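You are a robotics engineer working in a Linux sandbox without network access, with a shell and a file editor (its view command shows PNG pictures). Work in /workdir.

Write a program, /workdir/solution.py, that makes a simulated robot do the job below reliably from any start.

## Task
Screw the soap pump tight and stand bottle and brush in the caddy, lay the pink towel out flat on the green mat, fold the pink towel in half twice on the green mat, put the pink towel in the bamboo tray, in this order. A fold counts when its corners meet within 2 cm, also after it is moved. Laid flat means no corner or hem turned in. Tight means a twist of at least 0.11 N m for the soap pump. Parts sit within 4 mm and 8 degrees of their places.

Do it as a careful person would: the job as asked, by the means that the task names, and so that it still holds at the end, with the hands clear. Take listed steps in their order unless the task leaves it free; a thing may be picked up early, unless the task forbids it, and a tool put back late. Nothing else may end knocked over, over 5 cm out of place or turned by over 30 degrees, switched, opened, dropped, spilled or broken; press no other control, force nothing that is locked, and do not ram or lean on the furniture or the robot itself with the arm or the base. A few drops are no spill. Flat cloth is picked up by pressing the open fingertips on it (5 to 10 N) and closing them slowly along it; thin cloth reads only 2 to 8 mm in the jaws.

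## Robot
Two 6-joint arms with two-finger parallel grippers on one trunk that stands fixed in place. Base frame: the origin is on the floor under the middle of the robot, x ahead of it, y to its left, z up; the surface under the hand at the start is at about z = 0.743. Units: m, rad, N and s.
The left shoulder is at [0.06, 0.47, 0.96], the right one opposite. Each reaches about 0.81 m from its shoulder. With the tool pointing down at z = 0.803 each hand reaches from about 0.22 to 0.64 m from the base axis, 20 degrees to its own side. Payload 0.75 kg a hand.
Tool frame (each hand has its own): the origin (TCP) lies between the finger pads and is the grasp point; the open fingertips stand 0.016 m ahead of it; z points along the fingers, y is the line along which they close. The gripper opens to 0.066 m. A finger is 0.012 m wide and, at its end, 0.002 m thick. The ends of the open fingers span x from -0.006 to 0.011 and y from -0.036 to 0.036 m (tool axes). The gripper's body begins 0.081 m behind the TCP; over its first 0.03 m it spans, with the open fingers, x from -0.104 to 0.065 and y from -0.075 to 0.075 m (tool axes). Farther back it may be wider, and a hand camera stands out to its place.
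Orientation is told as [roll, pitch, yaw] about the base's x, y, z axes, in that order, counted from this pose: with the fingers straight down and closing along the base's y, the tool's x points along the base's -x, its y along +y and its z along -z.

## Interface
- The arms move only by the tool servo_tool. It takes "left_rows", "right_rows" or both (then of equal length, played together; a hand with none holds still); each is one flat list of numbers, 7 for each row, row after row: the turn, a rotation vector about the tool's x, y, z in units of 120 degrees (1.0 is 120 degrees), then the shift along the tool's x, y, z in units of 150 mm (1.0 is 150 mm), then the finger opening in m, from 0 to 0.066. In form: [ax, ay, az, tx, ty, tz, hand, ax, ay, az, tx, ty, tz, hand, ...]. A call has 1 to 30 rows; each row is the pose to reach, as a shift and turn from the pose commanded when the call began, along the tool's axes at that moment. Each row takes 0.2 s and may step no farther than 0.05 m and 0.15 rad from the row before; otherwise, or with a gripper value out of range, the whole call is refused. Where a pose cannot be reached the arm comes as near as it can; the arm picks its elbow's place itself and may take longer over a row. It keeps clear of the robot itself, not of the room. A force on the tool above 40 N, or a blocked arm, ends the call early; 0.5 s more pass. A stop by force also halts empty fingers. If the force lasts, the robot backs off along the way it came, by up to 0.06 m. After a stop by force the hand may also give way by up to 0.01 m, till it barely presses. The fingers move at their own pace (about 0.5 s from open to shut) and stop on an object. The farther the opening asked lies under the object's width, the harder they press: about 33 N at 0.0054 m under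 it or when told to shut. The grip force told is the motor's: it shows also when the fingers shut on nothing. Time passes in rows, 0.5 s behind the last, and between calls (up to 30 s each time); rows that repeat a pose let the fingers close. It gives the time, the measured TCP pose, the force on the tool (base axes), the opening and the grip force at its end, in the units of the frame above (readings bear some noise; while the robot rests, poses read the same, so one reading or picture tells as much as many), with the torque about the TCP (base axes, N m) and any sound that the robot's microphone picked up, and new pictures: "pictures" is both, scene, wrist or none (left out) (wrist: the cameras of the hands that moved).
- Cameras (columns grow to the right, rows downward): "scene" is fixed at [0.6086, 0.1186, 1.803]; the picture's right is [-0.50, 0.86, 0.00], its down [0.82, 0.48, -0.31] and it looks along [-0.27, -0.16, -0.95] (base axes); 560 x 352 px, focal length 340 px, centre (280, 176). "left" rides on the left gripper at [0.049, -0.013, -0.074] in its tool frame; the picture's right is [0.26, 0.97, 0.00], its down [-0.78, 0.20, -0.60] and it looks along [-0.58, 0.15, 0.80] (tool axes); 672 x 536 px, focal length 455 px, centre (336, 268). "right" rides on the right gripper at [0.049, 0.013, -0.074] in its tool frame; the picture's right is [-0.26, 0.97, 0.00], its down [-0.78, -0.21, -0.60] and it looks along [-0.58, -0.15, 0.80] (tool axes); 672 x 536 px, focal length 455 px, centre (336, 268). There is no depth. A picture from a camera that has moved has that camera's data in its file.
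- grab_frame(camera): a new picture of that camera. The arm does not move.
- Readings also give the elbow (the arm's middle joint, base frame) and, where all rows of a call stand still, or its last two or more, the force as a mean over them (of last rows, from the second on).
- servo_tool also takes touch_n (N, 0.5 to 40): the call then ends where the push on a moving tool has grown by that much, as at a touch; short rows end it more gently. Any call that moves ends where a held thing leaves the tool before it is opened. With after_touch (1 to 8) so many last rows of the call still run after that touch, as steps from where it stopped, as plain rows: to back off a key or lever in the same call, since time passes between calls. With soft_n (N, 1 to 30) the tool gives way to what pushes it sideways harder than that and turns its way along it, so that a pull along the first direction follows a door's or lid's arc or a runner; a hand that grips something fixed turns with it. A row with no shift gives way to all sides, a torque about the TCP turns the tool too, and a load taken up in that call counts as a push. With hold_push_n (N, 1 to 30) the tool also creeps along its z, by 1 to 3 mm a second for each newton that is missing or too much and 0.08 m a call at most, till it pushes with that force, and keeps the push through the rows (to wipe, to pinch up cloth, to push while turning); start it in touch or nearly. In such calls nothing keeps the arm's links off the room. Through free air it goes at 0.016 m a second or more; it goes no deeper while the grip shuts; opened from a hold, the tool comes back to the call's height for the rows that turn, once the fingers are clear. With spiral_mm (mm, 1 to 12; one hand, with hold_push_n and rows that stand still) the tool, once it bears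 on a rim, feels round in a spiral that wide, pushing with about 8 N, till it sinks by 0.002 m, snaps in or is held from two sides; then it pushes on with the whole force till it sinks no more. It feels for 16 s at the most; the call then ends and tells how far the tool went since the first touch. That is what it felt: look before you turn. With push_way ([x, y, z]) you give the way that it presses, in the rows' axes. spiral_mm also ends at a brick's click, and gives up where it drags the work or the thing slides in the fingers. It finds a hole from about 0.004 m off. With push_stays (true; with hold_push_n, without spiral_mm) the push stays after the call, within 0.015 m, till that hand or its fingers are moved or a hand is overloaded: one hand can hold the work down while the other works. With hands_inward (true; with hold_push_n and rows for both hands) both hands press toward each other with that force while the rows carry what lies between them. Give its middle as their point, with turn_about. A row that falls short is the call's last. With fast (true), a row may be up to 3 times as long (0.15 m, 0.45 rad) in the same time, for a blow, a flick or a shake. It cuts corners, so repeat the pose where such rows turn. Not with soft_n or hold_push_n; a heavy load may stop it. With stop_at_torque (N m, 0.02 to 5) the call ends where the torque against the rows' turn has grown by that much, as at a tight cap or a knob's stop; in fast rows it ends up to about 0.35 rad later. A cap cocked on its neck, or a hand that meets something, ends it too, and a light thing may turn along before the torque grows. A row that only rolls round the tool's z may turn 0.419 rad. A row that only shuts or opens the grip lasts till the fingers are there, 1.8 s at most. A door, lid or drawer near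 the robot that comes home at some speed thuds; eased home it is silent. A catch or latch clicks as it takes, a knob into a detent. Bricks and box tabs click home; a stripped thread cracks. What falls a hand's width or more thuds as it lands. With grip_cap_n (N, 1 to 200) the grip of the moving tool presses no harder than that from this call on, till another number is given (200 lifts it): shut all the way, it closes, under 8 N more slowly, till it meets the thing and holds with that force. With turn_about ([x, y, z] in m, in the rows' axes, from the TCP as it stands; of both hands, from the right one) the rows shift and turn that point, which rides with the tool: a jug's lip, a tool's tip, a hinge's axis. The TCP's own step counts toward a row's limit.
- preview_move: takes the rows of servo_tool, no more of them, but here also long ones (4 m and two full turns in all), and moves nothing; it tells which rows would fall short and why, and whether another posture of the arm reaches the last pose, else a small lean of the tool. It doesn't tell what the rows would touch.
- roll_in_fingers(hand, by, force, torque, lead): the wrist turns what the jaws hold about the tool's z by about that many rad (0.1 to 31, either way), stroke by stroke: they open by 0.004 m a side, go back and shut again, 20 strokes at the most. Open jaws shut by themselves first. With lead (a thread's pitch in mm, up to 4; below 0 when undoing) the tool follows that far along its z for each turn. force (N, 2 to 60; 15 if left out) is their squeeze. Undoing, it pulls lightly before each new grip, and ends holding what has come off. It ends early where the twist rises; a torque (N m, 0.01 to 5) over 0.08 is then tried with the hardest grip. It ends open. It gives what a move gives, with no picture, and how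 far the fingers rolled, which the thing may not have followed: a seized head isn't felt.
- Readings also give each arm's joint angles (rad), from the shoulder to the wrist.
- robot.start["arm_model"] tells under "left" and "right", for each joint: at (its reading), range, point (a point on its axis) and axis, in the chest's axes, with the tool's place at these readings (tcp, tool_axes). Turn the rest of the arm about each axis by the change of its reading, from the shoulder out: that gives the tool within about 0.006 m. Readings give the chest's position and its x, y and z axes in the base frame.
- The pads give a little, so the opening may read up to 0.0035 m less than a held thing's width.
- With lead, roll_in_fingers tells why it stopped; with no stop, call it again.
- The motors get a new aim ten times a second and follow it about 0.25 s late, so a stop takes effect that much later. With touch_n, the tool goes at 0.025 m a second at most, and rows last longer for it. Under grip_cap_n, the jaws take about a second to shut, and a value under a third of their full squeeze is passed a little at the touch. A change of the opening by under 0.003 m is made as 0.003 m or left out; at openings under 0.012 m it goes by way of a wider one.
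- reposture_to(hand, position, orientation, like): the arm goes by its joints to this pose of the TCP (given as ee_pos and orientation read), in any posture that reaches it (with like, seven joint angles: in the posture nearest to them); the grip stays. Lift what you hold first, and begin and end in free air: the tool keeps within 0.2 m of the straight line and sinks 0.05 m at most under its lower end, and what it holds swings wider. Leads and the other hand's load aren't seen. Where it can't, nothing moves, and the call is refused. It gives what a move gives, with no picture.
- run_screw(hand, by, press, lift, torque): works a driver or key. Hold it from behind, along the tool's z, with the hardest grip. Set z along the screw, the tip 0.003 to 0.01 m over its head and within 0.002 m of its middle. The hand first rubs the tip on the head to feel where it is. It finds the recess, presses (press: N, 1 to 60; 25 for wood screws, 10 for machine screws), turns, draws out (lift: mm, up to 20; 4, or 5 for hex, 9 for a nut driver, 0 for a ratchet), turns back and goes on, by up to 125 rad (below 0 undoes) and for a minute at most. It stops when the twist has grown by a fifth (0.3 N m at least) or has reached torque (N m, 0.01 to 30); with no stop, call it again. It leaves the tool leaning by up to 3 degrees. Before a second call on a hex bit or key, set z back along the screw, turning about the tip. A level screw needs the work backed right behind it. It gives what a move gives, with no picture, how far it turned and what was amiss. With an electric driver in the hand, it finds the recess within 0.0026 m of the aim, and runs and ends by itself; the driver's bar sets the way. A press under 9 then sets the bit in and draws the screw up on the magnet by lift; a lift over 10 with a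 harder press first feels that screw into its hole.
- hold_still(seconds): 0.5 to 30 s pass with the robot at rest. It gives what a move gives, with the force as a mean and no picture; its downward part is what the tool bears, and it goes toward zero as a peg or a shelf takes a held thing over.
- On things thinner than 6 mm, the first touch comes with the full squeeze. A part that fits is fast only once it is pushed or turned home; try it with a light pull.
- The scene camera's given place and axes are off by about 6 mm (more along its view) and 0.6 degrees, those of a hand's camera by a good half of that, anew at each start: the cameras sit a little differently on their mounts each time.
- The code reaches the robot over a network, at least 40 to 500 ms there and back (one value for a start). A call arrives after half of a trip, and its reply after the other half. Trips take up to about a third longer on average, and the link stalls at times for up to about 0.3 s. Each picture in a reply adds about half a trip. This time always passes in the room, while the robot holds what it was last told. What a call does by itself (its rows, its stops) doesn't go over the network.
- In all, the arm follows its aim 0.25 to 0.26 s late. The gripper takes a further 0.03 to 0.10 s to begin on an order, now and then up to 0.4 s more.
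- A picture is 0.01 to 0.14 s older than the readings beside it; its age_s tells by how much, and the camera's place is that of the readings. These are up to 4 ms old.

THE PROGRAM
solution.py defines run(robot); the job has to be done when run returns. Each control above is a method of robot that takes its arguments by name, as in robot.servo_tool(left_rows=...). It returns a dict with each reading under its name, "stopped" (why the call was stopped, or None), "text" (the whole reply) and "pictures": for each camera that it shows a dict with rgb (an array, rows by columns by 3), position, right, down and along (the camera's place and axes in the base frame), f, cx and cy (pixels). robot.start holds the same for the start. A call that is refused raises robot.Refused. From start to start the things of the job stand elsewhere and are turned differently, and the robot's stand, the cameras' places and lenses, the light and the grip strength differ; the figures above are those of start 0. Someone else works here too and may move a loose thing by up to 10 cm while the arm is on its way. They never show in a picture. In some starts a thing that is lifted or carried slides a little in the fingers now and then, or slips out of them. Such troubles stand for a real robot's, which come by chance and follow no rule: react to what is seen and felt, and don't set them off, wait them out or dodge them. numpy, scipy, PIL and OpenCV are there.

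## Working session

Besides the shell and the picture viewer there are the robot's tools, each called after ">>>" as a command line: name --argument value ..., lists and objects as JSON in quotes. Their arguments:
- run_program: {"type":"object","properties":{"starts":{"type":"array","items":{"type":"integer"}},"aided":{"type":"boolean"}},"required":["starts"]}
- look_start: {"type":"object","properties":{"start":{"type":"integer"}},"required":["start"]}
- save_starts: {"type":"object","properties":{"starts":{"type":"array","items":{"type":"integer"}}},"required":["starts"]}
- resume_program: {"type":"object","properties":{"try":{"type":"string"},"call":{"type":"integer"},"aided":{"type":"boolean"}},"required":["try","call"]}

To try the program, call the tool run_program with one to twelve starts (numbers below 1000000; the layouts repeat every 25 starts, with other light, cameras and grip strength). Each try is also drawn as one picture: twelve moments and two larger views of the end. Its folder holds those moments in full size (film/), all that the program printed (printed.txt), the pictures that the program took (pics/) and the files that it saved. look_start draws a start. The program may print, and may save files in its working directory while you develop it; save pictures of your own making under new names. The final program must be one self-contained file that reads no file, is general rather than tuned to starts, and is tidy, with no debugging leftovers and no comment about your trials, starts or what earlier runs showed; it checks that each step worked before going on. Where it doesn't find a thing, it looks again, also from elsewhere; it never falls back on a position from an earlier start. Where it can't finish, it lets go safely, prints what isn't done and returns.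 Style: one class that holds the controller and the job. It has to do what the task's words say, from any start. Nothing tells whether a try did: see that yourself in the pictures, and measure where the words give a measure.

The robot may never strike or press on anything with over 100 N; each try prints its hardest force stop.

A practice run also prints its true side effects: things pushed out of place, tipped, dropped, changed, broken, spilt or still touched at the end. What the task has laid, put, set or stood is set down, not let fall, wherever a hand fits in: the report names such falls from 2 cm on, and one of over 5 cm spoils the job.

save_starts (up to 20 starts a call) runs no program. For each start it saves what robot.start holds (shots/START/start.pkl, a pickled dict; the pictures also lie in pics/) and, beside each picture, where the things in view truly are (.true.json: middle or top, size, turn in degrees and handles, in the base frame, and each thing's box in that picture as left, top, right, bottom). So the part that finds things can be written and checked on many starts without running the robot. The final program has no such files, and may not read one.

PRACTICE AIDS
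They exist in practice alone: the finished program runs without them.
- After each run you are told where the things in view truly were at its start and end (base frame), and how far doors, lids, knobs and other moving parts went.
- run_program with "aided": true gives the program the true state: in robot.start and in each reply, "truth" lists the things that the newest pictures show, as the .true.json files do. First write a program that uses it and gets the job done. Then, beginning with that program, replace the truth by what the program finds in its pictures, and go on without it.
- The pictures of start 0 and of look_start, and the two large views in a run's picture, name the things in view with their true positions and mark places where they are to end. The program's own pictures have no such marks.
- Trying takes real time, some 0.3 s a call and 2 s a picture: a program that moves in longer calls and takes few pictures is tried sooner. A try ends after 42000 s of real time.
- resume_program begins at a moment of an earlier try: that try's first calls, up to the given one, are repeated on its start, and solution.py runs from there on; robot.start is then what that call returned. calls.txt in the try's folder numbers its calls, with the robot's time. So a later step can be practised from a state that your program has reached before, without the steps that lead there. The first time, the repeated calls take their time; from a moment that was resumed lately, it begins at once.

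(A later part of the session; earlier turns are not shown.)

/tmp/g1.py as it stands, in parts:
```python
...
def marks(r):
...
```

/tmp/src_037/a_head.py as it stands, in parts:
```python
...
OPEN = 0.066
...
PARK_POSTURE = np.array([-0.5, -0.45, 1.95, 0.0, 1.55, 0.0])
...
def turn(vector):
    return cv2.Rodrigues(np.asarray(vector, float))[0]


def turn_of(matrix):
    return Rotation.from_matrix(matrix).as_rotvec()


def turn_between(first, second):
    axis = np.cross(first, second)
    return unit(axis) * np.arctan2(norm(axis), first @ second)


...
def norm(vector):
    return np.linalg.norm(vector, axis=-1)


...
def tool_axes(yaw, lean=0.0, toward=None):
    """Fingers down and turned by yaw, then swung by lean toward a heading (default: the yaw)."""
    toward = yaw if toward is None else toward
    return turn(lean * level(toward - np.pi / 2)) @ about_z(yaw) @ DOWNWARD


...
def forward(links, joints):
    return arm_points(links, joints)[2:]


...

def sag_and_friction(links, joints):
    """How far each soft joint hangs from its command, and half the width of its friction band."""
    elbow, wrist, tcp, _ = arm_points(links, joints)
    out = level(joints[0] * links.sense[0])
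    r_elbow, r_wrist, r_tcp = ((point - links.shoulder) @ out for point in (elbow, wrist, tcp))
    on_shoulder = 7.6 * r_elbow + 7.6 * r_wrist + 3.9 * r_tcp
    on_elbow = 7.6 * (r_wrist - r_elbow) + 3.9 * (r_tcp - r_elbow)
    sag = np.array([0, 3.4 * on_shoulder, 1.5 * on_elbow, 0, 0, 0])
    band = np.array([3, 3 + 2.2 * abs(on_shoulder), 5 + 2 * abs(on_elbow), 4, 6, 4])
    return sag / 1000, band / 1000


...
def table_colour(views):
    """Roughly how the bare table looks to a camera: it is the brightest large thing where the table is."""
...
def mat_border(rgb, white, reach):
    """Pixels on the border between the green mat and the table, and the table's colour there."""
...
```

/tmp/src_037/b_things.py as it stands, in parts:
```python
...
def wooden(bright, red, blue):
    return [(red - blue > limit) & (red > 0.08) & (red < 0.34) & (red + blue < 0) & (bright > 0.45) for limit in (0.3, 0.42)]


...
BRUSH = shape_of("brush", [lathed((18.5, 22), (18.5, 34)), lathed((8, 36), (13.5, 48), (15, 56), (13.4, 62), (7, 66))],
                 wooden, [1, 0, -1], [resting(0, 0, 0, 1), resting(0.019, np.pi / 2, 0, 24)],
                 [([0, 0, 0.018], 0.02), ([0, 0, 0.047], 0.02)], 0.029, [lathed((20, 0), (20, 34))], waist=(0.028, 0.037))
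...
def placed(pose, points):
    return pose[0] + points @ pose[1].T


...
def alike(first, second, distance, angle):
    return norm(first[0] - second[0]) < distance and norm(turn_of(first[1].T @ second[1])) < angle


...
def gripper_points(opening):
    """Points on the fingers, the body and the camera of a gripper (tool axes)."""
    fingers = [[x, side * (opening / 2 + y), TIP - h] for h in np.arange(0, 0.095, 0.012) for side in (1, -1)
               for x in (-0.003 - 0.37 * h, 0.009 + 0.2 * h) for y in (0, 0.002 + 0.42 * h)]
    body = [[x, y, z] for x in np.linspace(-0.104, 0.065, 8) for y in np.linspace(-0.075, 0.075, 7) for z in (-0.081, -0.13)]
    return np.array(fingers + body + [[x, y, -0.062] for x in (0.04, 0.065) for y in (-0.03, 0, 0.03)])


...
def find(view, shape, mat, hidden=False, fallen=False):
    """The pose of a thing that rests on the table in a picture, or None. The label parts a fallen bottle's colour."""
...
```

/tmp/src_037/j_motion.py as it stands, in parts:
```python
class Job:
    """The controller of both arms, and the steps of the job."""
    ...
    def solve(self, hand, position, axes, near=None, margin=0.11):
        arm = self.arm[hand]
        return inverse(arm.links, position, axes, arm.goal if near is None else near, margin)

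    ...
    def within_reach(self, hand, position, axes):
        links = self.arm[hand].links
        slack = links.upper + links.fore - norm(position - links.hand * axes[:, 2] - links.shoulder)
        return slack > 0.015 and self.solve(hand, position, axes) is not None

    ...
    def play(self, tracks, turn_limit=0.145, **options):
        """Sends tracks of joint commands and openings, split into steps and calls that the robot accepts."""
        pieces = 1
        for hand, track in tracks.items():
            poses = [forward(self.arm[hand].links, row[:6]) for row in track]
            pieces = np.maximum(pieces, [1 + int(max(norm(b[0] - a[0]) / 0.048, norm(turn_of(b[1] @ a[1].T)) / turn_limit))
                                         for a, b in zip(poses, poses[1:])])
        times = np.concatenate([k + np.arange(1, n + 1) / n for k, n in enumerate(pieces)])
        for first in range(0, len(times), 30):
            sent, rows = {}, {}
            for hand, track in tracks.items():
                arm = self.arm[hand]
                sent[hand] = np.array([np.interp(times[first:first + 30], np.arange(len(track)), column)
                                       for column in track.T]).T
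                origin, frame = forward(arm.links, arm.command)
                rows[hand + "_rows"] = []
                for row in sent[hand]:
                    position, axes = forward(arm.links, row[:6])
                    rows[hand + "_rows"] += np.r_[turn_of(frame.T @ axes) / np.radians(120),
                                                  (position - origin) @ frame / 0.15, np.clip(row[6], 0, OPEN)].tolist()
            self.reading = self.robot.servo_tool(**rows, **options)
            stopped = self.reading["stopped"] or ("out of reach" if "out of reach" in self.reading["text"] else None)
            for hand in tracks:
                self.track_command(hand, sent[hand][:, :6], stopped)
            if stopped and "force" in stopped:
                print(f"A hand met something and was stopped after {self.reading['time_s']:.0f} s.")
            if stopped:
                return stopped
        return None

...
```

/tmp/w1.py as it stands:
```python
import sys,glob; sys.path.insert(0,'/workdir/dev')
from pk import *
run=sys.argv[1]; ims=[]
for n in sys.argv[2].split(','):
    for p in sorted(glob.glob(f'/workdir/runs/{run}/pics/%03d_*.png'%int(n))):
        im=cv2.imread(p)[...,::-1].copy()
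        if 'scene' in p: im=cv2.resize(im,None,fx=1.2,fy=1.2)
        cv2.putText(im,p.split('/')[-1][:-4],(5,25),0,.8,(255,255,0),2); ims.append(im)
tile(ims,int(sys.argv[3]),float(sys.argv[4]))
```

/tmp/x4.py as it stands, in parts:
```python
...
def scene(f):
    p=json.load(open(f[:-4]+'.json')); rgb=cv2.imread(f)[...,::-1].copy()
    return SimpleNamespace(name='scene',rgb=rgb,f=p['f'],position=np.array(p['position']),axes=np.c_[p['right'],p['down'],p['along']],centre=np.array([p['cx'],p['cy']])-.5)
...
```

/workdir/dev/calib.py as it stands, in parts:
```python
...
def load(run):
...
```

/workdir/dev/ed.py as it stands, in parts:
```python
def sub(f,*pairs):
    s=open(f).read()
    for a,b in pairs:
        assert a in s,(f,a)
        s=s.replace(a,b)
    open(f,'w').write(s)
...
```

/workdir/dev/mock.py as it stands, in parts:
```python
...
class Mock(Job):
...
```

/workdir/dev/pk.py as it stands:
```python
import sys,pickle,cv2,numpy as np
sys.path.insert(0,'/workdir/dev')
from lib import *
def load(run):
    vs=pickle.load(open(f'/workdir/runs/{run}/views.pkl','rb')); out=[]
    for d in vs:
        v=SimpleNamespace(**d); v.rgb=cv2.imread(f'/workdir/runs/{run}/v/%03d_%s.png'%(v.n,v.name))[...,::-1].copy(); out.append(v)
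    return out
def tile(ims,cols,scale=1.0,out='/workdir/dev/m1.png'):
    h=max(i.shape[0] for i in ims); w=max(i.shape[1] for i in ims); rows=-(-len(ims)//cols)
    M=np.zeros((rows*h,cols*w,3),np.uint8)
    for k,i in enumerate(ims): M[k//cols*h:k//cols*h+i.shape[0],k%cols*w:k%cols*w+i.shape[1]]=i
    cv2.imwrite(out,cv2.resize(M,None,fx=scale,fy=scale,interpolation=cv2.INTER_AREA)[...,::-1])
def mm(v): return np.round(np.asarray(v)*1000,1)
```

```bash
cd /workdir; cat dev/exp/all3.py; cat /tmp/k1.py | head -40; grep -c "@" runs/027_*/log.txt; grep -n "@\|TRAY\|FOLD2" runs/027_start213/log.txt | tail -22 | cut -c1-260
```

```text
class P(Dev):
    pushed=False; twists=0
    def topple(self,shape,h):
        self.pushed=True; self.locate(shape); foot=self.things[shape.name][0]; cols=self.columns(shape); opts=[]
        for a in np.radians(np.arange(0,360,20)+self.variant*7):
            w=level(a); land=foot+.07*w; start=foot-.05*w+h*UP; end=foot+.02*w+h*UP
            try: axes=self.reaching('left',end,self.reaching('left',start,tool_axes(self.outward('left',foot))))
            except RuntimeError: continue
            if all(self.has_room(p-axes@FINGERTIP,axes,.01,shape,.005) for p in (start,end)) and .3<land[0]<.62 and land[1]<.45:
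                opts.append((min(.07,(norm(cols[:,:2]-land[:2])-cols[:,3]).min())+.001*np.sin(a*3+self.variant),start,end,axes))
        if not opts: self.say('NOPUSH'); return
        _,start,end,axes=max(opts,key=lambda o:o[0])
        self.travel('left',start-axes@FINGERTIP,axes,.014); self.move('left',end-axes@FINGERTIP,step=.01); self.rise('left'); self.robot.hold_still(seconds=1.5)
        self.look('scene'); self.say('TOPPLED',self.true_pose(shape) and [self.true_pose(shape)[k] for k in ('centre','tilt','yaw')])
        raise RuntimeError('toppled')
    def stand_in_caddy(self,shape,caddy):
        if not self.pushed and self.variant%12==1: self.topple(DISPENSER,.1)
        if not self.pushed and self.variant%12==2 and shape is BRUSH: self.topple(BRUSH,.048)
        super().stand_in_caddy(shape,caddy); self.say('IN',shape.name)
    def shut(self,hands,rows):
        if self.steps_done==5: self.mark('slid'); self.look('right')
        super().shut(hands,rows)
    def inspect_fold(self,*a):
        self.found=super().inspect_fold(*a); return self.found
    def fold_across(self,*a):
        try: return super().fold_across(*a)
        except RuntimeError as e:
            C=np.array(self.truths['pink towel']['own_corners'])
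            if 'mm apart' in str(e) and norm(C[:,None,:2]-C[:,:2]).max()<.024: self.say('WOULDFAIL',e); return self.found['right'].outer
            raise
    def put_towel_away(self):
        self.depth=[.034,.041][(self.variant+self.cycle)%2]; self.say('DEPTH',self.depth)
        super().put_towel_away(); self.say('SUCCESS'); self.steps_done=3; raise RuntimeError('again')
def run(robot):
    j=P(robot); j.cap=7000
    try:
        j.calibrate()
        try: j.fill_caddy(); j.say('FILLED')
        except RuntimeError as e: j.say('FAILED',e); j.stand_down()
        j.steps_done=3
        j.persist(j.drop_towel,j.put_towel_away,attempts=10)
    except TimeUp: j.say('TIMEUP')
    except RuntimeError as e: j.say('GAVEUP',e)
import sys; sys.path.insert(0,'/tmp')
from g1 import *
rows=[]
for r in sorted(glob.glob('/workdir/runs/%s_*'%sys.argv[1])):
    M=marks(r); order=None; n=0
    for i,m in enumerate(M):
        if m[0]=='order': order=ast.literal_eval(m[2]); n=0
        if m[0]=='stack':
            seq={}
            for x in M[i:]:
                if x[0] in('before','shut','lifted','hanging','over','opened','moved','press') and x[0] not in seq: seq[x[0]]=x
                if x[0] in('moved','RETRY'): break
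            if 'moved' not in seq: continue
            g=lambda k:seq[k][2][order]; tip=lambda k:seq[k][3]['right']
            tray=tip('over')[1]<-250; R=np.array([[0,1,0],[-1,0,0],[0,0,1.]]) if tray else np.eye(3)
            B=g('before'); E=(g('moved')-g('moved')[0])@R.T; d=E-(B-B[0]); mx=lambda C:np.linalg.norm(C[:,None,:2]-C[:,:2],axis=2).max()
            rows.append((m[2],n,r[-3:]+' n%d %s w%4.1f %3.0f->%3.0f d %s | before-tip %s shut %s lifted %s'%(n,'T' if tray else ' ',seq['lifted'][4]['right'],mx(B),mx(E),f(d[1:,:2]),f((B-tip('shut'))[:,:2]),f(g('shut')-tip('shut')),f((g('lifted')-tip('lifted'))[0])))); n+=1
last=None
for k,n,s in sorted(rows):
    if k!=last: print(k); last=k
    print('  ',s)
runs/027_start213/log.txt:27
runs/027_start214/log.txt:0
runs/027_start215/log.txt:38
runs/027_start216/log.txt:48
runs/027_start217/log.txt:19
runs/027_start218/log.txt:29
runs/027_start219/log.txt:0
runs/027_start220/log.txt:43
runs/027_start221/log.txt:23
runs/027_start222/log.txt:40
runs/027_start223/log.txt:19
runs/027_start224/log.txt:32
216:[646.0] @lifted [[[307.0, 77.0, 751.0], [496.0, 228.0, 788.0], [427.0, -105.0, 773.0], [522.0, -283.0, 764.0]], {'left': [509.1, 209.1, 760.1], 'right': [431.5, -102.9, 774.4]}, {'left': 1.8, 'right': 7.3}]
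224:[675.3] @shut [[[474.0, 139.0, 754.0], [232.0, 168.0, 746.0], [233.0, -237.0, 746.0], [412.0, -274.0, 748.0]], {'left': [471.0, 121.9, 748.2], 'right': [413.3, -266.6, 747.9]}, {'left': 4.3, 'right': 4.1}]
226:[676.6] @lifted [[[443.0, 144.0, 781.0], [232.0, 168.0, 746.0], [233.0, -237.0, 746.0], [382.0, -270.0, 776.0]], {'left': [440.0, 126.1, 774.9], 'right': [383.5, -261.8, 775.9]}, {'left': 4.2, 'right': 4.1}]
235:[703.8] @shut [[[543.0, 193.0, 746.0], [299.0, 184.0, 746.0], [318.0, -235.0, 751.0], [542.0, -232.0, 746.0]], {'left': [304.5, 170.0, 746.3], 'right': [321.2, -224.3, 746.5]}, {'left': 7.0, 'right': 3.8}]
237:[705.1] @lifted [[[543.0, 193.0, 746.0], [333.0, 187.0, 777.0], [350.0, -233.0, 782.0], [542.0, -232.0, 746.0]], {'left': [337.1, 172.9, 777.3], 'right': [352.5, -223.3, 778.2]}, {'left': 6.5, 'right': 3.7}]
245:[721.2] @flat [[[542.0, 197.0, 746.0], [252.0, 189.0, 746.0], [257.0, -236.0, 746.0], [540.0, -240.0, 746.0]], {'left': [267.2, 583.7, 1058.8], 'right': [268.4, -584.9, 1063.1]}, {'left': 40.2, 'right': 40.6}]
249:[732.1] @shut [[[498.0, 189.0, 747.0], [257.0, 194.0, 746.0], [255.0, -238.0, 746.0], [500.0, -235.0, 749.0]], {'left': [497.4, 176.0, 749.3], 'right': [497.2, -219.9, 748.6]}, {'left': 6.5, 'right': 8.6}]
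251:[733.5] @lifted [[[467.0, 190.0, 775.0], [257.0, 194.0, 746.0], [255.0, -238.0, 746.0], [468.0, -236.0, 777.0]], {'left': [466.0, 176.1, 777.4], 'right': [467.0, -220.2, 776.3]}, {'left': 6.5, 'right': 8.6}]
254:[743.7] @check [[[252.0, 177.0, 765.0], [257.0, 195.0, 746.0], [254.0, -238.0, 746.0], [265.0, -242.0, 766.0]], {'left': [244.7, 192.2, 943.5], 'right': [252.7, -244.8, 940.7]}, {'left': 65.8, 'right': 66.0}]
256:[743.7] @check [[[252.0, 177.0, 765.0], [257.0, 195.0, 746.0], [254.0, -238.0, 746.0], [265.0, -242.0, 766.0]], {'left': [244.7, 192.2, 943.5], 'right': [252.7, -244.8, 940.7]}, {'left': 65.8, 'right': 66.0}]
261:[755.0] @shut [[[257.0, 164.0, 776.0], [282.0, 178.0, 746.0], [254.0, -238.0, 746.0], [265.0, -241.0, 765.0]], {'left': [307.3, 148.3, 749.5], 'right': [267.2, -583.4, 1058.8]}, {'left': 7.0, 'right': 66.0}]
263:[756.4] @lifted [[[253.0, 112.0, 804.0], [273.0, 140.0, 774.0], [254.0, -238.0, 746.0], [265.0, -241.0, 765.0]], {'left': [306.8, 117.8, 781.1], 'right': [267.2, -583.4, 1058.7]}, {'left': 6.6, 'right': 66.0}]
265:[759.7] @apex [[[256.0, 160.0, 964.0], [271.0, 199.0, 937.0], [244.0, -66.0, 746.0], [255.0, -69.0, 763.0]], {'left': [306.5, 177.9, 939.9], 'right': [267.0, -583.3, 1058.6]}, {'left': 6.5, 'right': 66.0}]
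267:[777.7] @check [[[249.0, -69.0, 759.0], [258.0, -66.0, 772.0], [243.0, -66.0, 746.0], [252.0, -70.0, 754.0]], {'left': [268.4, 584.1, 1058.5], 'right': [230.7, -70.6, 941.8]}, {'left': 36.6, 'right': 66.0}]
268:[777.7] FOLD2 15.0 [[0, 0, 0], [9, -4, 8], [6, -3, 13], [15, 0, 26]]
274:[782.6] @before [[[249.0, -69.0, 759.0], [258.0, -66.0, 772.0], [243.0, -66.0, 746.0], [252.0, -70.0, 754.0]], {'left': [267.9, 584.4, 1061.0], 'right': [270.6, -583.1, 1061.0]}, {'left': 36.6, 'right': 66.0}]
277:[800.5] @shut [[[256.0, -60.0, 781.0], [263.0, -58.0, 785.0], [253.0, -61.0, 752.0], [261.0, -66.0, 764.0]], {'left': [268.3, 584.7, 1064.0], 'right': [270.5, -50.3, 746.5]}, {'left': 36.6, 'right': 8.2}]
279:[801.6] @lifted [[[258.0, -54.0, 808.0], [266.0, -51.0, 812.0], [255.0, -54.0, 780.0], [263.0, -59.0, 791.0]], {'left': [268.3, 584.6, 1064.1], 'right': [273.2, -43.4, 774.0]}, {'left': 36.6, 'right': 8.2}]
280:[804.6] @hanging [[[282.0, -17.0, 1050.0], [291.0, -20.0, 1059.0], [283.0, -12.0, 1026.0], [293.0, -21.0, 1036.0]], {'left': [268.3, 584.6, 1064.2], 'right': [302.2, -1.3, 1026.0]}, {'left': 36.6, 'right': 7.6}]
281:[813.5] @over [[[459.0, -465.0, 781.0], [458.0, -451.0, 793.0], [463.0, -465.0, 757.0], [466.0, -456.0, 770.0]], {'left': [268.3, 584.7, 1064.3], 'right': [452.3, -452.9, 752.3]}, {'left': 36.6, 'right': 6.7}]
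283:[827.0] @moved [[[467.0, -461.0, 768.0], [466.0, -458.0, 775.0], [465.0, -461.0, 754.0], [464.0, -462.0, 759.0]], {'left': [267.7, 584.9, 1064.3], 'right': [458.0, -473.7, 942.9]}, {'left': 36.6, 'right': 65.6}]
289:[836.3] TRAY 4.5 [[0, 0, 0], [-1, -1, 5], [2, 0, 14], [1, 3, 21]]
```

```bash
cd /workdir; cat /tmp/g1.py | head -30; cat > /tmp/y1.py <<'E'
import sys; sys.path.insert(0,'/tmp')
from g1 import *
S=np.sqrt(.5)
for r in sorted(glob.glob('/workdir/runs/%s_*'%sys.argv[1])):
    M=marks(r); order=None
    for i,m in enumerate(M):
        if m[0]=='order': order=ast.literal_eval(m[2])
        if m[0]=='before':
            seq={}
            for x in M[i:]:
                if x[0] in('before','shut','lifted','hanging','over','moved') and x[0] not in seq: seq[x[0]]=x
                if x[0] in('moved','RETRY'): break
            if 'moved' not in seq: continue
            R0=np.array([[-S,-S,0],[S,-S,0],[0,0,1]]); R1=np.array([[S,-S,0],[S,S,0],[0,0,1]])
            g=lambda k,R,ref:(seq[k][2][order]-seq[ref][3]['right'])@R.T
            B,Sh,O,E=g('before',R0,'shut'),g('shut',R0,'shut'),g('over',R1,'over'),g('moved',R1,'over')
            mx=lambda C:np.linalg.norm(C[:,None,:2]-C[:,:2],axis=2).max()
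            p=lambda C:' '.join('%3.0f,%3.0f,%2.0f'%tuple(c) for c in C)
            print(r[-3:],'%2.0f->%2.0f w%.1f'%(mx(B),mx(E),seq['hanging'][4]['right']),'|',p(B),'|',p(Sh),'|',p(O),'|',p(E))
E
python3 /tmp/y1.py 027
```

```text
import re,glob,sys,ast,numpy as np
f=lambda a:str(np.int32(np.round(a)).tolist()).replace(' ','')
def marks(r):
    out=[]
    for l in open(r+'/log.txt'):
        m=re.match(r'\[ *([\d.]+)\] (\S+) ?(.*)',l)
        if not m: continue
        if m[2].startswith('@'):
            C,T,W=ast.literal_eval(m[3]); out.append((m[2][1:],float(m[1]),np.array(C),{h:np.array(t) for h,t in T.items()},W))
        else: out.append((m[2],float(m[1]),m[3]))
    return out
if __name__=='__main__':
  for r in sorted(glob.glob('/workdir/runs/%s_*'%sys.argv[1])):
    M=marks(r); order=None
    for i,m in enumerate(M):
        if m[0]=='order': order=ast.literal_eval(m[2])
        if m[0]=='shift' and m[2].startswith('2'):
            chk=[x for x in M[:i] if x[0]=='check'][-1]; seq=[]
            for x in M[i:]:
                if x[0] in('shut','lifted','over','pinned','opened','check'): seq.append(x)
                if x[0]=='check': break
            if len(seq)<6: continue
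            sh=ast.literal_eval(m[2][m[2].index('{'):]); print(r[-3:],m[2][2:m[2].index('{')])
            for h,t,b in (('left',2,3),('right',1,0)):
                C0=chk[2][order]; s=''
                for x in seq:
                    C=x[2][order]
                    s+=' %s T%s B%s'%(x[0][:3],f(np.r_[(C[t]-C0[t])[:2],C[t,2]-743]),f(np.r_[(C[b]-C0[b])[:2],C[b,2]-743])) if x[0] in('shut','over','opened','check') else ''
                print('   ',h[0],'want',f(sh[h]),'z0',f(C0[[t,b],2]-743),'w',seq[1][4][h],s)
213 15-> 4 w7.6 |  31, -8,-0  27,  1, 8  28, -2,12  20,  2,26 |  20, -5, 6  18,  4,18  17, -3,34  11,  0,38 |  16, -1, 5  12,  7,18  13, -4,29   3,  5,41 |  15,  3, 2  15,  2, 7  16,  5,16  13,  6,23
215 17->24 w7.4 |  14, -1,-0  19,  0, 6  22, 14,14  13,  5,22 |  10,  4, 6  10, -1,18  11,  5,19   1, -2,36 |   8,  2, 7   9, -3,15  11,  1,20 -12, -2,42 |   8,-11,-7  12,  5, 4  15, 12, 7   1,  5,23
216 23->297 w7.0 |  25, -1, 1  21,  5,11  19, 15,19  19, -8,27 |  19,  0, 1   9, -2, 7   7,  1,11   6,  0,38 |   6,-10,14 -53, 22,24 -258,128,-1 -209, 62,-1 |   5, -9,17 -53, 22,26 -258,128,-1 -209, 62,-1
216 12->17 w7.6 |  26,  7,-3  33,  7, 3  38,  9, 8  29,  4,21 |  15, -2, 0  19, -1, 2  26,  4, 6  18,  4,22 |   8,-10, 1   9, -9, 5  13, -5, 9   7, -7,25 |   3, -9, 2   8, -0, 4  17,  2, 6  10,  0,19
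217  6->18 w7.9 |  27, -7,-0  24, -9, 7  25, -5,13  21, -8,22 |  21, -5,10  14, -9,13  16, -7,20  13,-10,29 |   9,  1,18  -0,  0,21  -9,  0,38 -22,  1,41 |  13,  1, 7   6, -2,14   4,  3,26  -4,  6,36
218 19->18 w7.0 |  20,  1, 2  16, 10, 9  22,  9,15  11, 17,25 |  12,  3, 6   4,  3,12  13,  7,20  -0,  3,39 |  17,  3, 2   6,  1,13  15,  3,21   1,  3,43 |  16, -9, 2   7,  1, 4  16,  6, 7   9,  8,17
220 13->20 w8.8 |  37, -6, 3  37, -8, 8  36, -8,15  25,-11,31 |  26, -9,11  28, -6,21  25, -1,26  16, -6,36 |  22,-12,10  22,-15,20  17, -6,25   5,-11,38 |  17,  9, 6  25, -3,12  25, -1,18  15,-11,25
221 15->187 w7.0 |  13,  4, 2  20, -6, 7  23,  4,15  14, -8,24 |   8,  0, 1  13, -1,11  13,  2,19   7, -4,32 | -150,-93, 2   8, -2, 8   8, -1,15  -3, -5,34 | -152,-92, 2   6, -7,-0  11, -1, 9   2, -7,19
222  8->12 w9.9 |  24,  5, 1  19, -1, 8  21,  4,16  19, -1,26 |  18,  4, 3   8,  2, 7  14,  1,25  13, -3,24 |  19,  2, 6  11, -0,10  15,  1,25  17, -4,26 |  21, 10,-1  12, 10, 7  16,  7,17  20,  2,18
223 16->12 w6.2 |  24, -6,-1  24, -7, 7  28,  8,17  19, -4,19 |  20, -2,-1  12, -5,15   9,  0,22   9, -4,26 |   5, -8, 5   1,-10,17  -7, -7,28 -12, -9,34 |   1,  2,-3   3, -7,12   1,  5,23  -4, -1,28
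```

```bash
cd /workdir; cat > /tmp/y2.py <<'E'
import sys; sys.path.insert(0,'/workdir/dev')
from mock import *
j=Mock(); L=j.arm['right'].links; print(L.upper,L.fore,L.hand)
for c in ([.47,-.45,.756],[.52,-.45,.756],[.47,-.40,.756],[.53,-.40,.756]):
  c=np.array(c)
  for b in (1.0,1.57,2.0,2.36,2.7,3.0):
    o=[]
    for d,sl in ((.22,1.0),(.18,.9),(.26,1.1)):
        cam=j.arm['right'].camera
        ahead,axes=tool_axes(b,sl)[:,2],tool_axes(b,sl-.62); axes=turn(turn_between(axes@cam.axes[:,2],ahead))@axes; p=c-d*ahead-axes@cam.position
        q=j.solve('right',p,axes,PARK_POSTURE)
        o.append('%s low %.3f'%(np.round(q[3:],1) if j.within_reach('right',p,axes) else 'NO',placed((p,axes),gripper_points(OPEN))[:,2].min()))
    print(c[:2],b,o)
E
python3 /tmp/y2.py
```

```text
0.3058547694576627 0.2999950999599827 0.19971725013127933
[ 0.47 -0.45] 1.0 ['[ 0.5  0.9 -1.9] low 0.802', '[ 0.4  0.8 -1.7] low 0.788', '[ 0.6  1.  -2.1] low 0.809']
[ 0.47 -0.45] 1.57 ['[ 0.3  1.2 -2.2] low 0.802', '[ 0.3  1.1 -2.1] low 0.788', '[ 0.4  1.4 -2.3] low 0.809']
[ 0.47 -0.45] 2.0 ['[ 0.2  1.5 -2.4] low 0.802', '[ 0.2  1.3 -2.3] low 0.788', '[ 0.2  1.7 -2.5] low 0.809']
[ 0.47 -0.45] 2.36 ['[ 0.1  1.7 -2.6] low 0.802', '[ 0.1  1.4 -2.6] low 0.788', 'NO low 0.809']
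[ 0.47 -0.45] 2.7 ['[ 0.   1.8 -2.9] low 0.802', '[-0.   1.5 -2.8] low 0.788', 'NO low 0.809']
[ 0.47 -0.45] 3.0 ['NO low 0.802', 'NO low 0.788', 'NO low 0.809']
[ 0.52 -0.45] 1.0 ['[ 0.5  1.  -1.8] low 0.802', '[ 0.4  0.9 -1.6] low 0.788', '[ 0.6  1.  -2. ] low 0.809']
[ 0.52 -0.45] 1.57 ['[ 0.3  1.4 -2.1] low 0.802', '[ 0.2  1.2 -2. ] low 0.788', '[ 0.4  1.5 -2.2] low 0.809']
[ 0.52 -0.45] 2.0 ['[ 0.2  1.7 -2.4] low 0.802', '[ 0.2  1.4 -2.3] low 0.788', 'NO low 0.809']
[ 0.52 -0.45] 2.36 ['NO low 0.802', '[ 0.1  1.6 -2.6] low 0.788', 'NO low 0.809']
[ 0.52 -0.45] 2.7 ['NO low 0.802', '[-0.   1.7 -2.8] low 0.788', 'NO low 0.809']
[ 0.52 -0.45] 3.0 ['NO low 0.802', 'NO low 0.788', 'NO low 0.809']
[ 0.47 -0.4 ] 1.0 ['[ 0.5  0.8 -1.8] low 0.802', '[ 0.4  0.8 -1.5] low 0.788', '[ 0.6  0.9 -2. ] low 0.809']
[ 0.47 -0.4 ] 1.57 ['[ 0.3  1.2 -2.1] low 0.802', '[ 0.3  1.1 -2. ] low 0.788', '[ 0.4  1.3 -2.2] low 0.809']
[ 0.47 -0.4 ] 2.0 ['[ 0.2  1.4 -2.4] low 0.802', '[ 0.2  1.3 -2.3] low 0.788', '[ 0.3  1.6 -2.4] low 0.809']
[ 0.47 -0.4 ] 2.36 ['[ 0.1  1.6 -2.6] low 0.802', '[ 0.1  1.4 -2.5] low 0.788', 'NO low 0.809']
[ 0.47 -0.4 ] 2.7 ['[ 0.1  1.8 -2.8] low 0.802', '[ 0.   1.5 -2.7] low 0.788', 'NO low 0.809']
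[ 0.47 -0.4 ] 3.0 ['NO low 0.802', 'NO low 0.788', 'NO low 0.809']
[ 0.53 -0.4 ] 1.0 ['[ 0.5  0.9 -1.7] low 0.802', '[ 0.4  0.9 -1.5] low 0.788', '[ 0.6  1.  -1.9] low 0.809']
[ 0.53 -0.4 ] 1.57 ['[ 0.3  1.3 -2. ] low 0.802', '[ 0.3  1.2 -1.9] low 0.788', '[ 0.4  1.4 -2.1] low 0.809']
[ 0.53 -0.4 ] 2.0 ['[ 0.2  1.7 -2.3] low 0.802', '[ 0.2  1.4 -2.2] low 0.788', 'NO low 0.809']
[ 0.53 -0.4 ] 2.36 ['NO low 0.802', '[ 0.1  1.6 -2.5] low 0.788', 'NO low 0.809']
[ 0.53 -0.4 ] 2.7 ['NO low 0.802', 'NO low 0.788', 'NO low 0.809']
[ 0.53 -0.4 ] 3.0 ['NO low 0.802', 'NO low 0.788', 'NO low 0.809']
```

```bash
cd /workdir; cat runs/037_start805/printed.txt; ls runs/037_start805/pics | grep png | tr '\n' ' ' | cut -c1-1500; echo; sed -n 95,215p runs/037_start805/calls.txt | awk '{printf "%s:%s:%s ", $1,$2,substr($4,1,4)}'; echo; ls runs/037_start760/pics | grep png | tr '\n' ' '
```

```text
Attempt 1 to screw the soap pump tight failed: the fingers are not on the soap pump's collar.
Attempt 2 to screw the soap pump tight failed: the fingers are not on the soap pump's collar.
Attempt 3 to screw the soap pump tight failed: the fingers are not on the soap pump's collar.
Attempt 1 to lay the towel out flat failed: the towel slipped from the fingers.
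Attempt 2 to lay the towel out flat failed: row 1 steps farther than a row can; nothing moved.
The job is done.
000_left.png 000_right.png 000_scene.png 006_left.png 007_right.png 009_left.png 010_right.png 013_left.png 014_right.png 016_left.png 017_right.png 020_left.png 021_right.png 024_scene.png 025_scene.png 027_left.png 031_left.png 033_left.png 036_left.png 054_left.png 057_left.png 059_left.png 063_left.png 077_left.png 082_left.png 096_left.png 099_left.png 102_left.png 105_left.png 115_right.png 117_right.png 126_left.png 128_left.png 139_left.png 142_left.png 155_left.png 219_left.png 222_left.png 224_left.png 227_left.png 257_left.png 260_left.png 262_left.png 265_left.png 288_left.png 291_left.png 293_left.png 297_left.png 320_left.png 323_left.png 326_left.png 328_left.png 331_left.png 336_left.png 338_left.png 351_left.png 354_left.png 356_left.png 358_left.png 361_left.png 363_left.png 366_left.png 373_left.png 375_left.png 387_left.png 391_left.png 394_scene.png 396_right.png 405_left.png 407_left.png 409_left.png 418_right.png 420_right.png 422_right.png 444_scene.png 446_left.png 455_right.png 458_right.png 460_right.png 468_left.png 470_left.png 472_left.png 481_right.png 485_right.png 487_right.png 495_scene.png 499_left.png 509_scene.png 522_scene.png 533_scene.png 543_left.png 544_right.png 552_scene.png 559_right.png 561_scene.png 562_scene.png 569_right.png 576_right.png 579_scene.png 580_scene.png 

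95:126.3:grab 96:127.7:serv 97:127.7:grab 98:129.2:serv 99:129.9:serv 100:130.7:serv 101:131.5:serv 102:133.6:serv 103:137.4:serv 104:138.8:serv 105:138.8:grab 106:139.7:serv 107:139.7:grab 108:140.8:serv 109:141.6:serv 110:142.3:serv 111:143.1:serv 112:144.0:serv 113:144.8:serv 114:145.6:serv 115:146.6:serv 116:147.6:serv 117:147.6:grab 118:148.5:serv 119:148.6:grab 120:149.6:serv 121:150.4:serv 122:151.2:serv 123:151.9:serv 124:152.7:serv 125:153.4:serv 126:154.2:serv 127:155.2:serv 128:156.1:serv 129:157.1:serv 130:158.0:serv 131:158.1:grab 132:159.0:serv 133:159.7:serv 134:162.9:serv 135:164.2:serv 136:165.0:serv 137:167.4:serv 138:168.1:serv 139:168.9:serv 140:170.9:serv 141:171.6:serv 142:172.4:serv 143:175.9:serv 144:177.3:serv 145:178.1:serv 146:180.4:serv 147:181.2:serv 148:183.2:serv 149:183.9:serv 150:184.7:serv 151:185.4:serv 152:189.0:serv 153:190.4:serv 154:191.1:serv 155:193.5:serv 156:194.4:serv 157:195.1:serv 158:195.9:serv 159:196.8:serv 160:198.7:serv 161:199.5:serv 162:200.2:serv 163:203.8:serv 164:205.2:serv 165:205.9:serv 166:208.4:serv 167:209.2:serv 168:211.3:serv 169:212.1:serv 170:212.8:serv 171:213.7:serv 172:214.5:serv 173:215.5:serv 174:216.2:serv 175:217.0:serv 176:217.8:serv 177:219.3:serv 178:220.9:serv 179:222.2:serv 180:223.8:serv 181:225.2:serv 182:228.1:serv 183:229.6:repo 184:233.0:serv 185:234.3:serv 186:235.1:repo 187:235.9:serv 188:235.9:grab 189:237.5:serv 190:238.2:serv 191:238.3:grab 192:239.1:serv 193:239.2:grab 194:240.0:serv 195:241.7:serv 196:241.8:grab 197:242.6:serv 198:243.4:serv 199:244.1:serv 200:244.9:serv 201:245.7:serv 202:247.8:serv 203:253.4:serv 204:254.8:serv 205:256.1:serv 206:257.5:serv 207:259.6:serv 208:260.5:serv 209:261.3:serv 210:262.2:serv 211:263.0:serv 212:263.7:serv 213:265.0:serv 214:266.3:serv 215:267.1:serv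 
000_left.png 000_right.png 000_scene.png 006_left.png 007_right.png 009_left.png 010_right.png 013_left.png 014_right.png 016_left.png 017_right.png 020_left.png 021_right.png 024_scene.png 025_scene.png 027_left.png 031_left.png 033_left.png 037_left.png 054_left.png 058_left.png 060_left.png 064_left.png 079_left.png 084_left.png 099_left.png 103_left.png 105_left.png 108_left.png 118_right.png 120_right.png 126_left.png 128_left.png 136_left.png 191_left.png 193_left.png 196_left.png 198_left.png 201_left.png 208_left.png 210_left.png 225_left.png 228_left.png 231_left.png 233_left.png 235_scene.png 237_left.png 239_left.png 241_left.png 243_left.png 245_left.png 247_left.png 249_left.png 252_left.png 254_left.png 257_left.png 259_left.png 261_scene.png 263_left.png 265_left.png 267_left.png 269_left.png 271_left.png 273_left.png 275_left.png 277_left.png 280_left.png 283_left.png 285_left.png 287_scene.png 289_left.png 291_left.png 293_left.png 295_left.png 297_left.png 299_left.png 301_left.png 303_left.png 305_left.png 309_left.png 311_left.png 313_scene.png 315_left.png 317_left.png 319_left.png 321_left.png 323_left.png 325_left.png 327_left.png 329_left.png 331_left.png 
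```

```bash
cd /workdir; python3 /tmp/w1.py 037_start805 126,128,139,142,155,219,227,257,265,288,297,320,326,328,331,336 4 .62; cp dev/m1.png dev/m2.png;  python3 /tmp/w1.py 037_start760 25,27,33,54,128,191,198,210,225,233,237,241 4 .62
```

```text
(no output)
```

View /workdir/dev/m2.png

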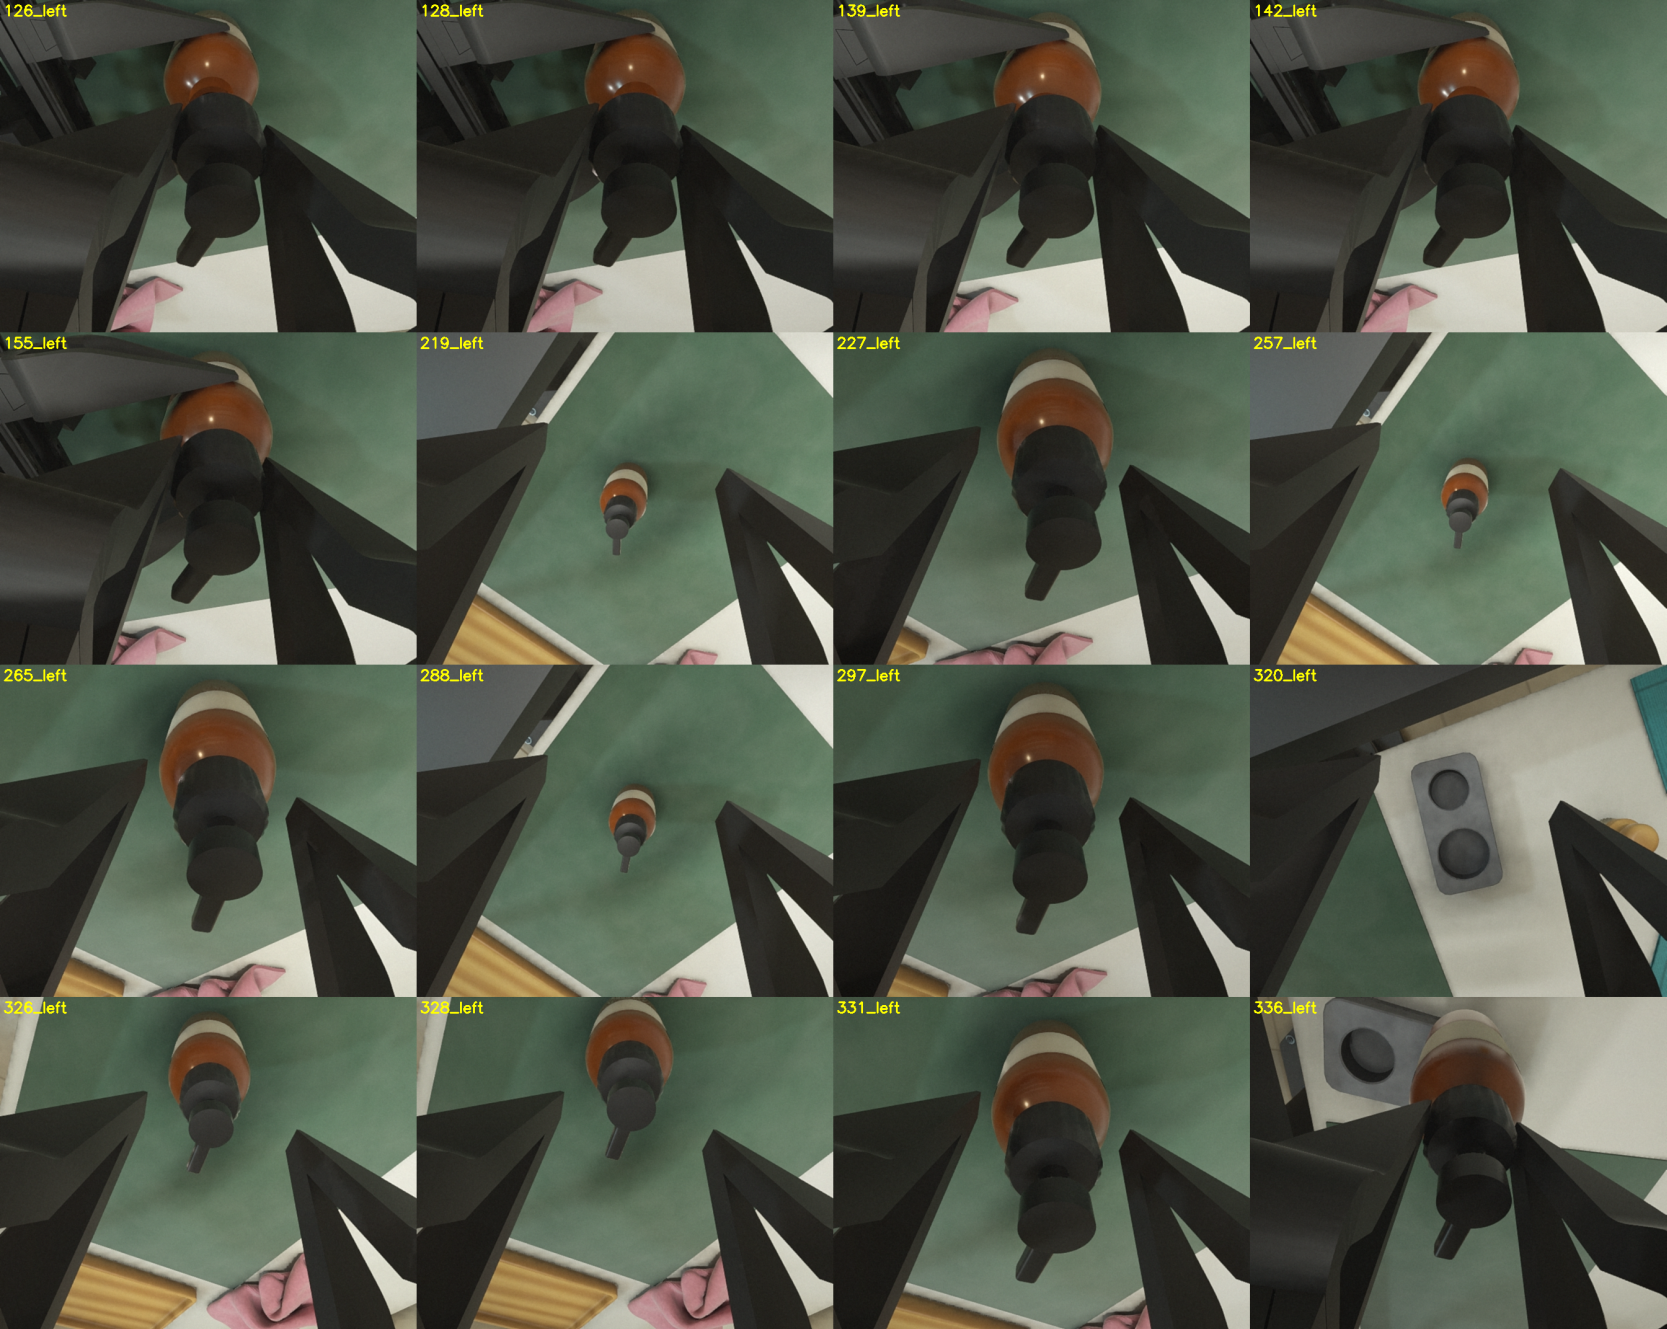

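View /workdir/dev/m1.png

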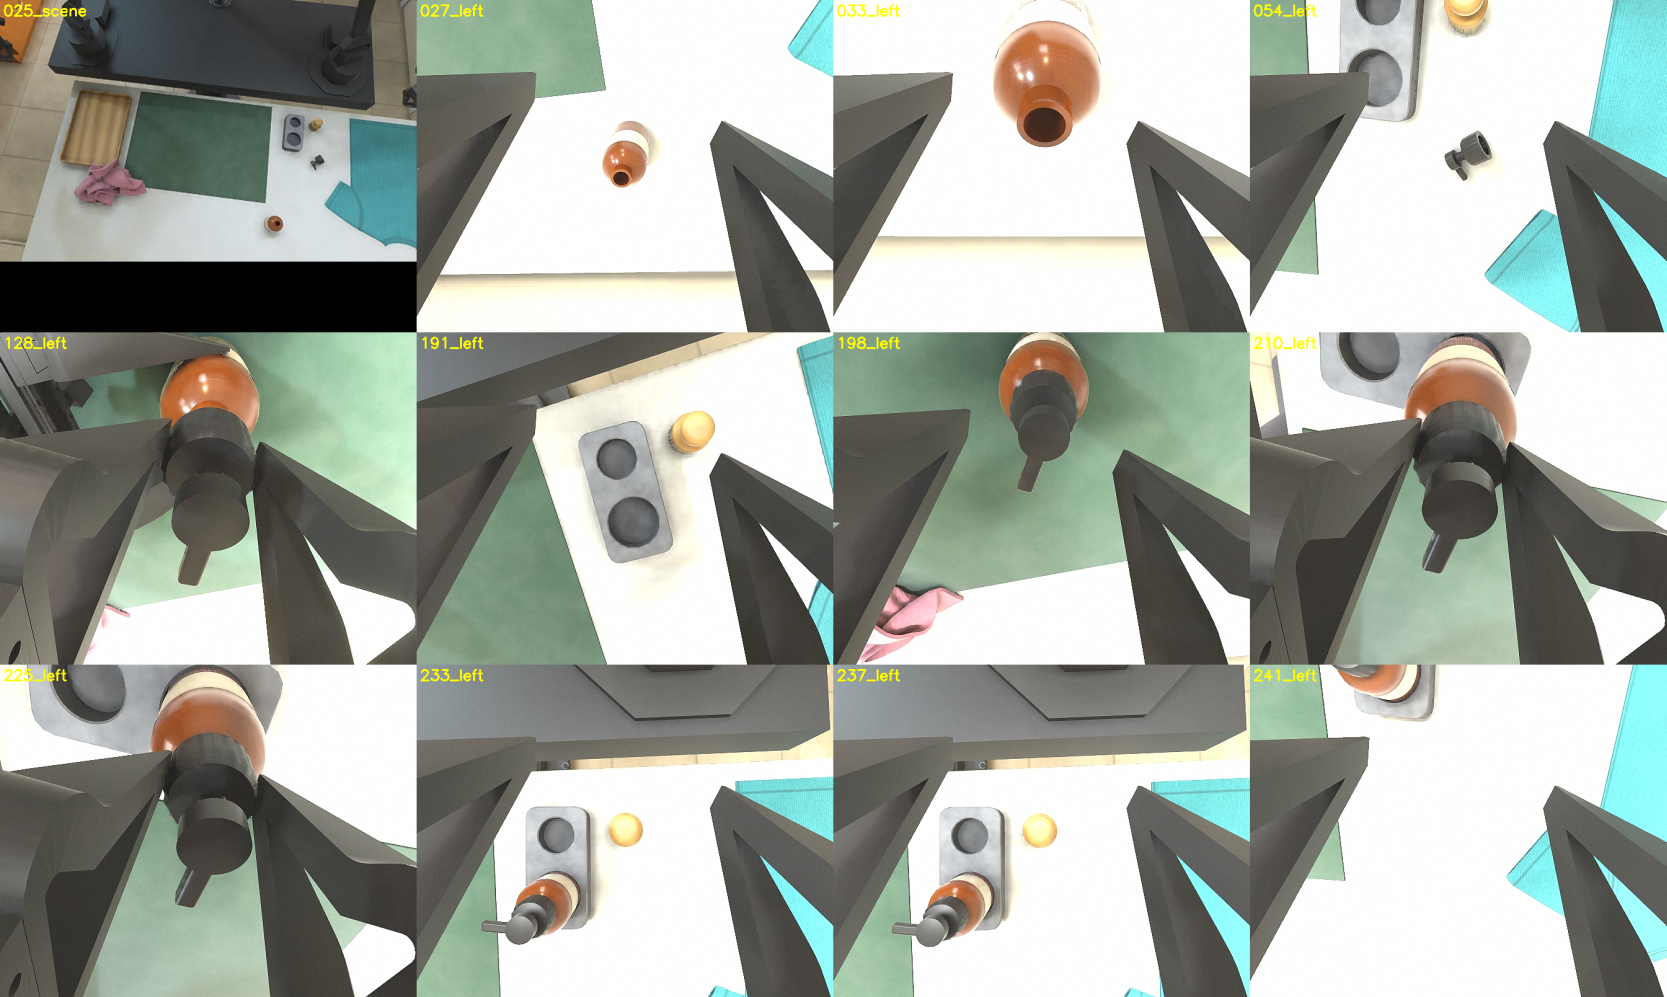

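```bash
cd /workdir/dev; python3 - <<'E'
from ed import *
sub('src/b_things.py',('''    return [(red - blue > limit) & (red > 0.08) & (red < 0.34) & (red + blue < 0) & (bright > 0.45) for limit in (0.3, 0.42)]
''','''    plain = (red > 0.08) & (red < 0.34) & (red + blue < 0) & (bright > 0.45)
    overexposed = (red > -0.02) & (red - blue > 0.16) & (bright > 0.85)
    return [plain & (red - blue > 0.3), plain & (red - blue > 0.42), plain & (red - blue > 0.3) | overexposed]
'''))
sub('src/a_head.py',('''def sag_and_friction(''','''def steps_between(links, first, last, turn_limit):
    """Into how many even steps of the joints a move has to be split, so that the robot accepts each as a row."""
    for count in range(1, 100):
        poses = [forward(links, joints) for joints in np.linspace(first, last, count + 1)]
        if all(alike(before, after, 0.048, turn_limit) for before, after in zip(poses, poses[1:])):
            break
    return count


def sag_and_friction('''))
sub('src/j_motion.py',('''        pieces = 1
        for hand, track in tracks.items():
            poses = [forward(self.arm[hand].links, row[:6]) for row in track]
            pieces = np.maximum(pieces, [1 + int(max(norm(b[0] - a[0]) / 0.048, norm(turn_of(b[1] @ a[1].T)) / turn_limit))
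                                         for a, b in zip(poses, poses[1:])])
''','''        pieces = np.max([[steps_between(self.arm[hand].links, first[:6], last[:6], turn_limit)
                          for first, last in zip(track, track[1:])] for hand, track in tracks.items()], 0)
'''))
E
./build.sh; cat > /tmp/y3.py <<'E'
import sys; sys.path.insert(0,'/tmp')
from x4 import *
st=pickle.load(open('/workdir/shots/760/start.pkl','rb')); j=Job(SimpleNamespace(start=st))
def hv(f,white):
    v=scene(f); v.name='left'; v.opening=OPEN; v.mount=j.arm['left'].camera; v.white=white; return v
W=[]
for n in (6,9,13,16,20):
    v=hv('/workdir/runs/037_start760/pics/%03d_left.png'%n,None); W.append(v)
w=table_colour(W); t=np.vstack([mat_border(v.rgb,w,5)[1] for v in W]); white=np.median(t,0); print(w,white,len(t))
for n in (54,191,233,237,239):
    v=hv('/workdir/runs/037_start760/pics/%03d_left.png'%n,white)
    p=find(v,BRUSH,np.array([.38,-.005,0])); print(n,p and p[0],[(round(a,2),round(c,2)) for a,b,c in find.fits])
E
python3 /tmp/y3.py
```

```text
built Fri Jan 1 19:43:32 UTC 2027
[254.92018 254.95331 254.85968] [255.12928772 255.44032288 254.83340454] 425
54 [0.2660916  0.40503875 0.73999471] [(np.float64(0.78), np.float64(0.78))]
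191 [0.25468719 0.40027634 0.7400395 ] [(np.float64(0.94), np.float64(1.0))]
233 [0.25864469 0.39799244 0.74003737] [(np.float64(0.97), np.float64(0.96))]
237 [0.25820223 0.39695522 0.74003877] [(np.float64(0.97), np.float64(0.99))]
239 [0.25919869 0.39908067 0.74003193] [(np.float64(0.97), np.float64(0.96))]
```

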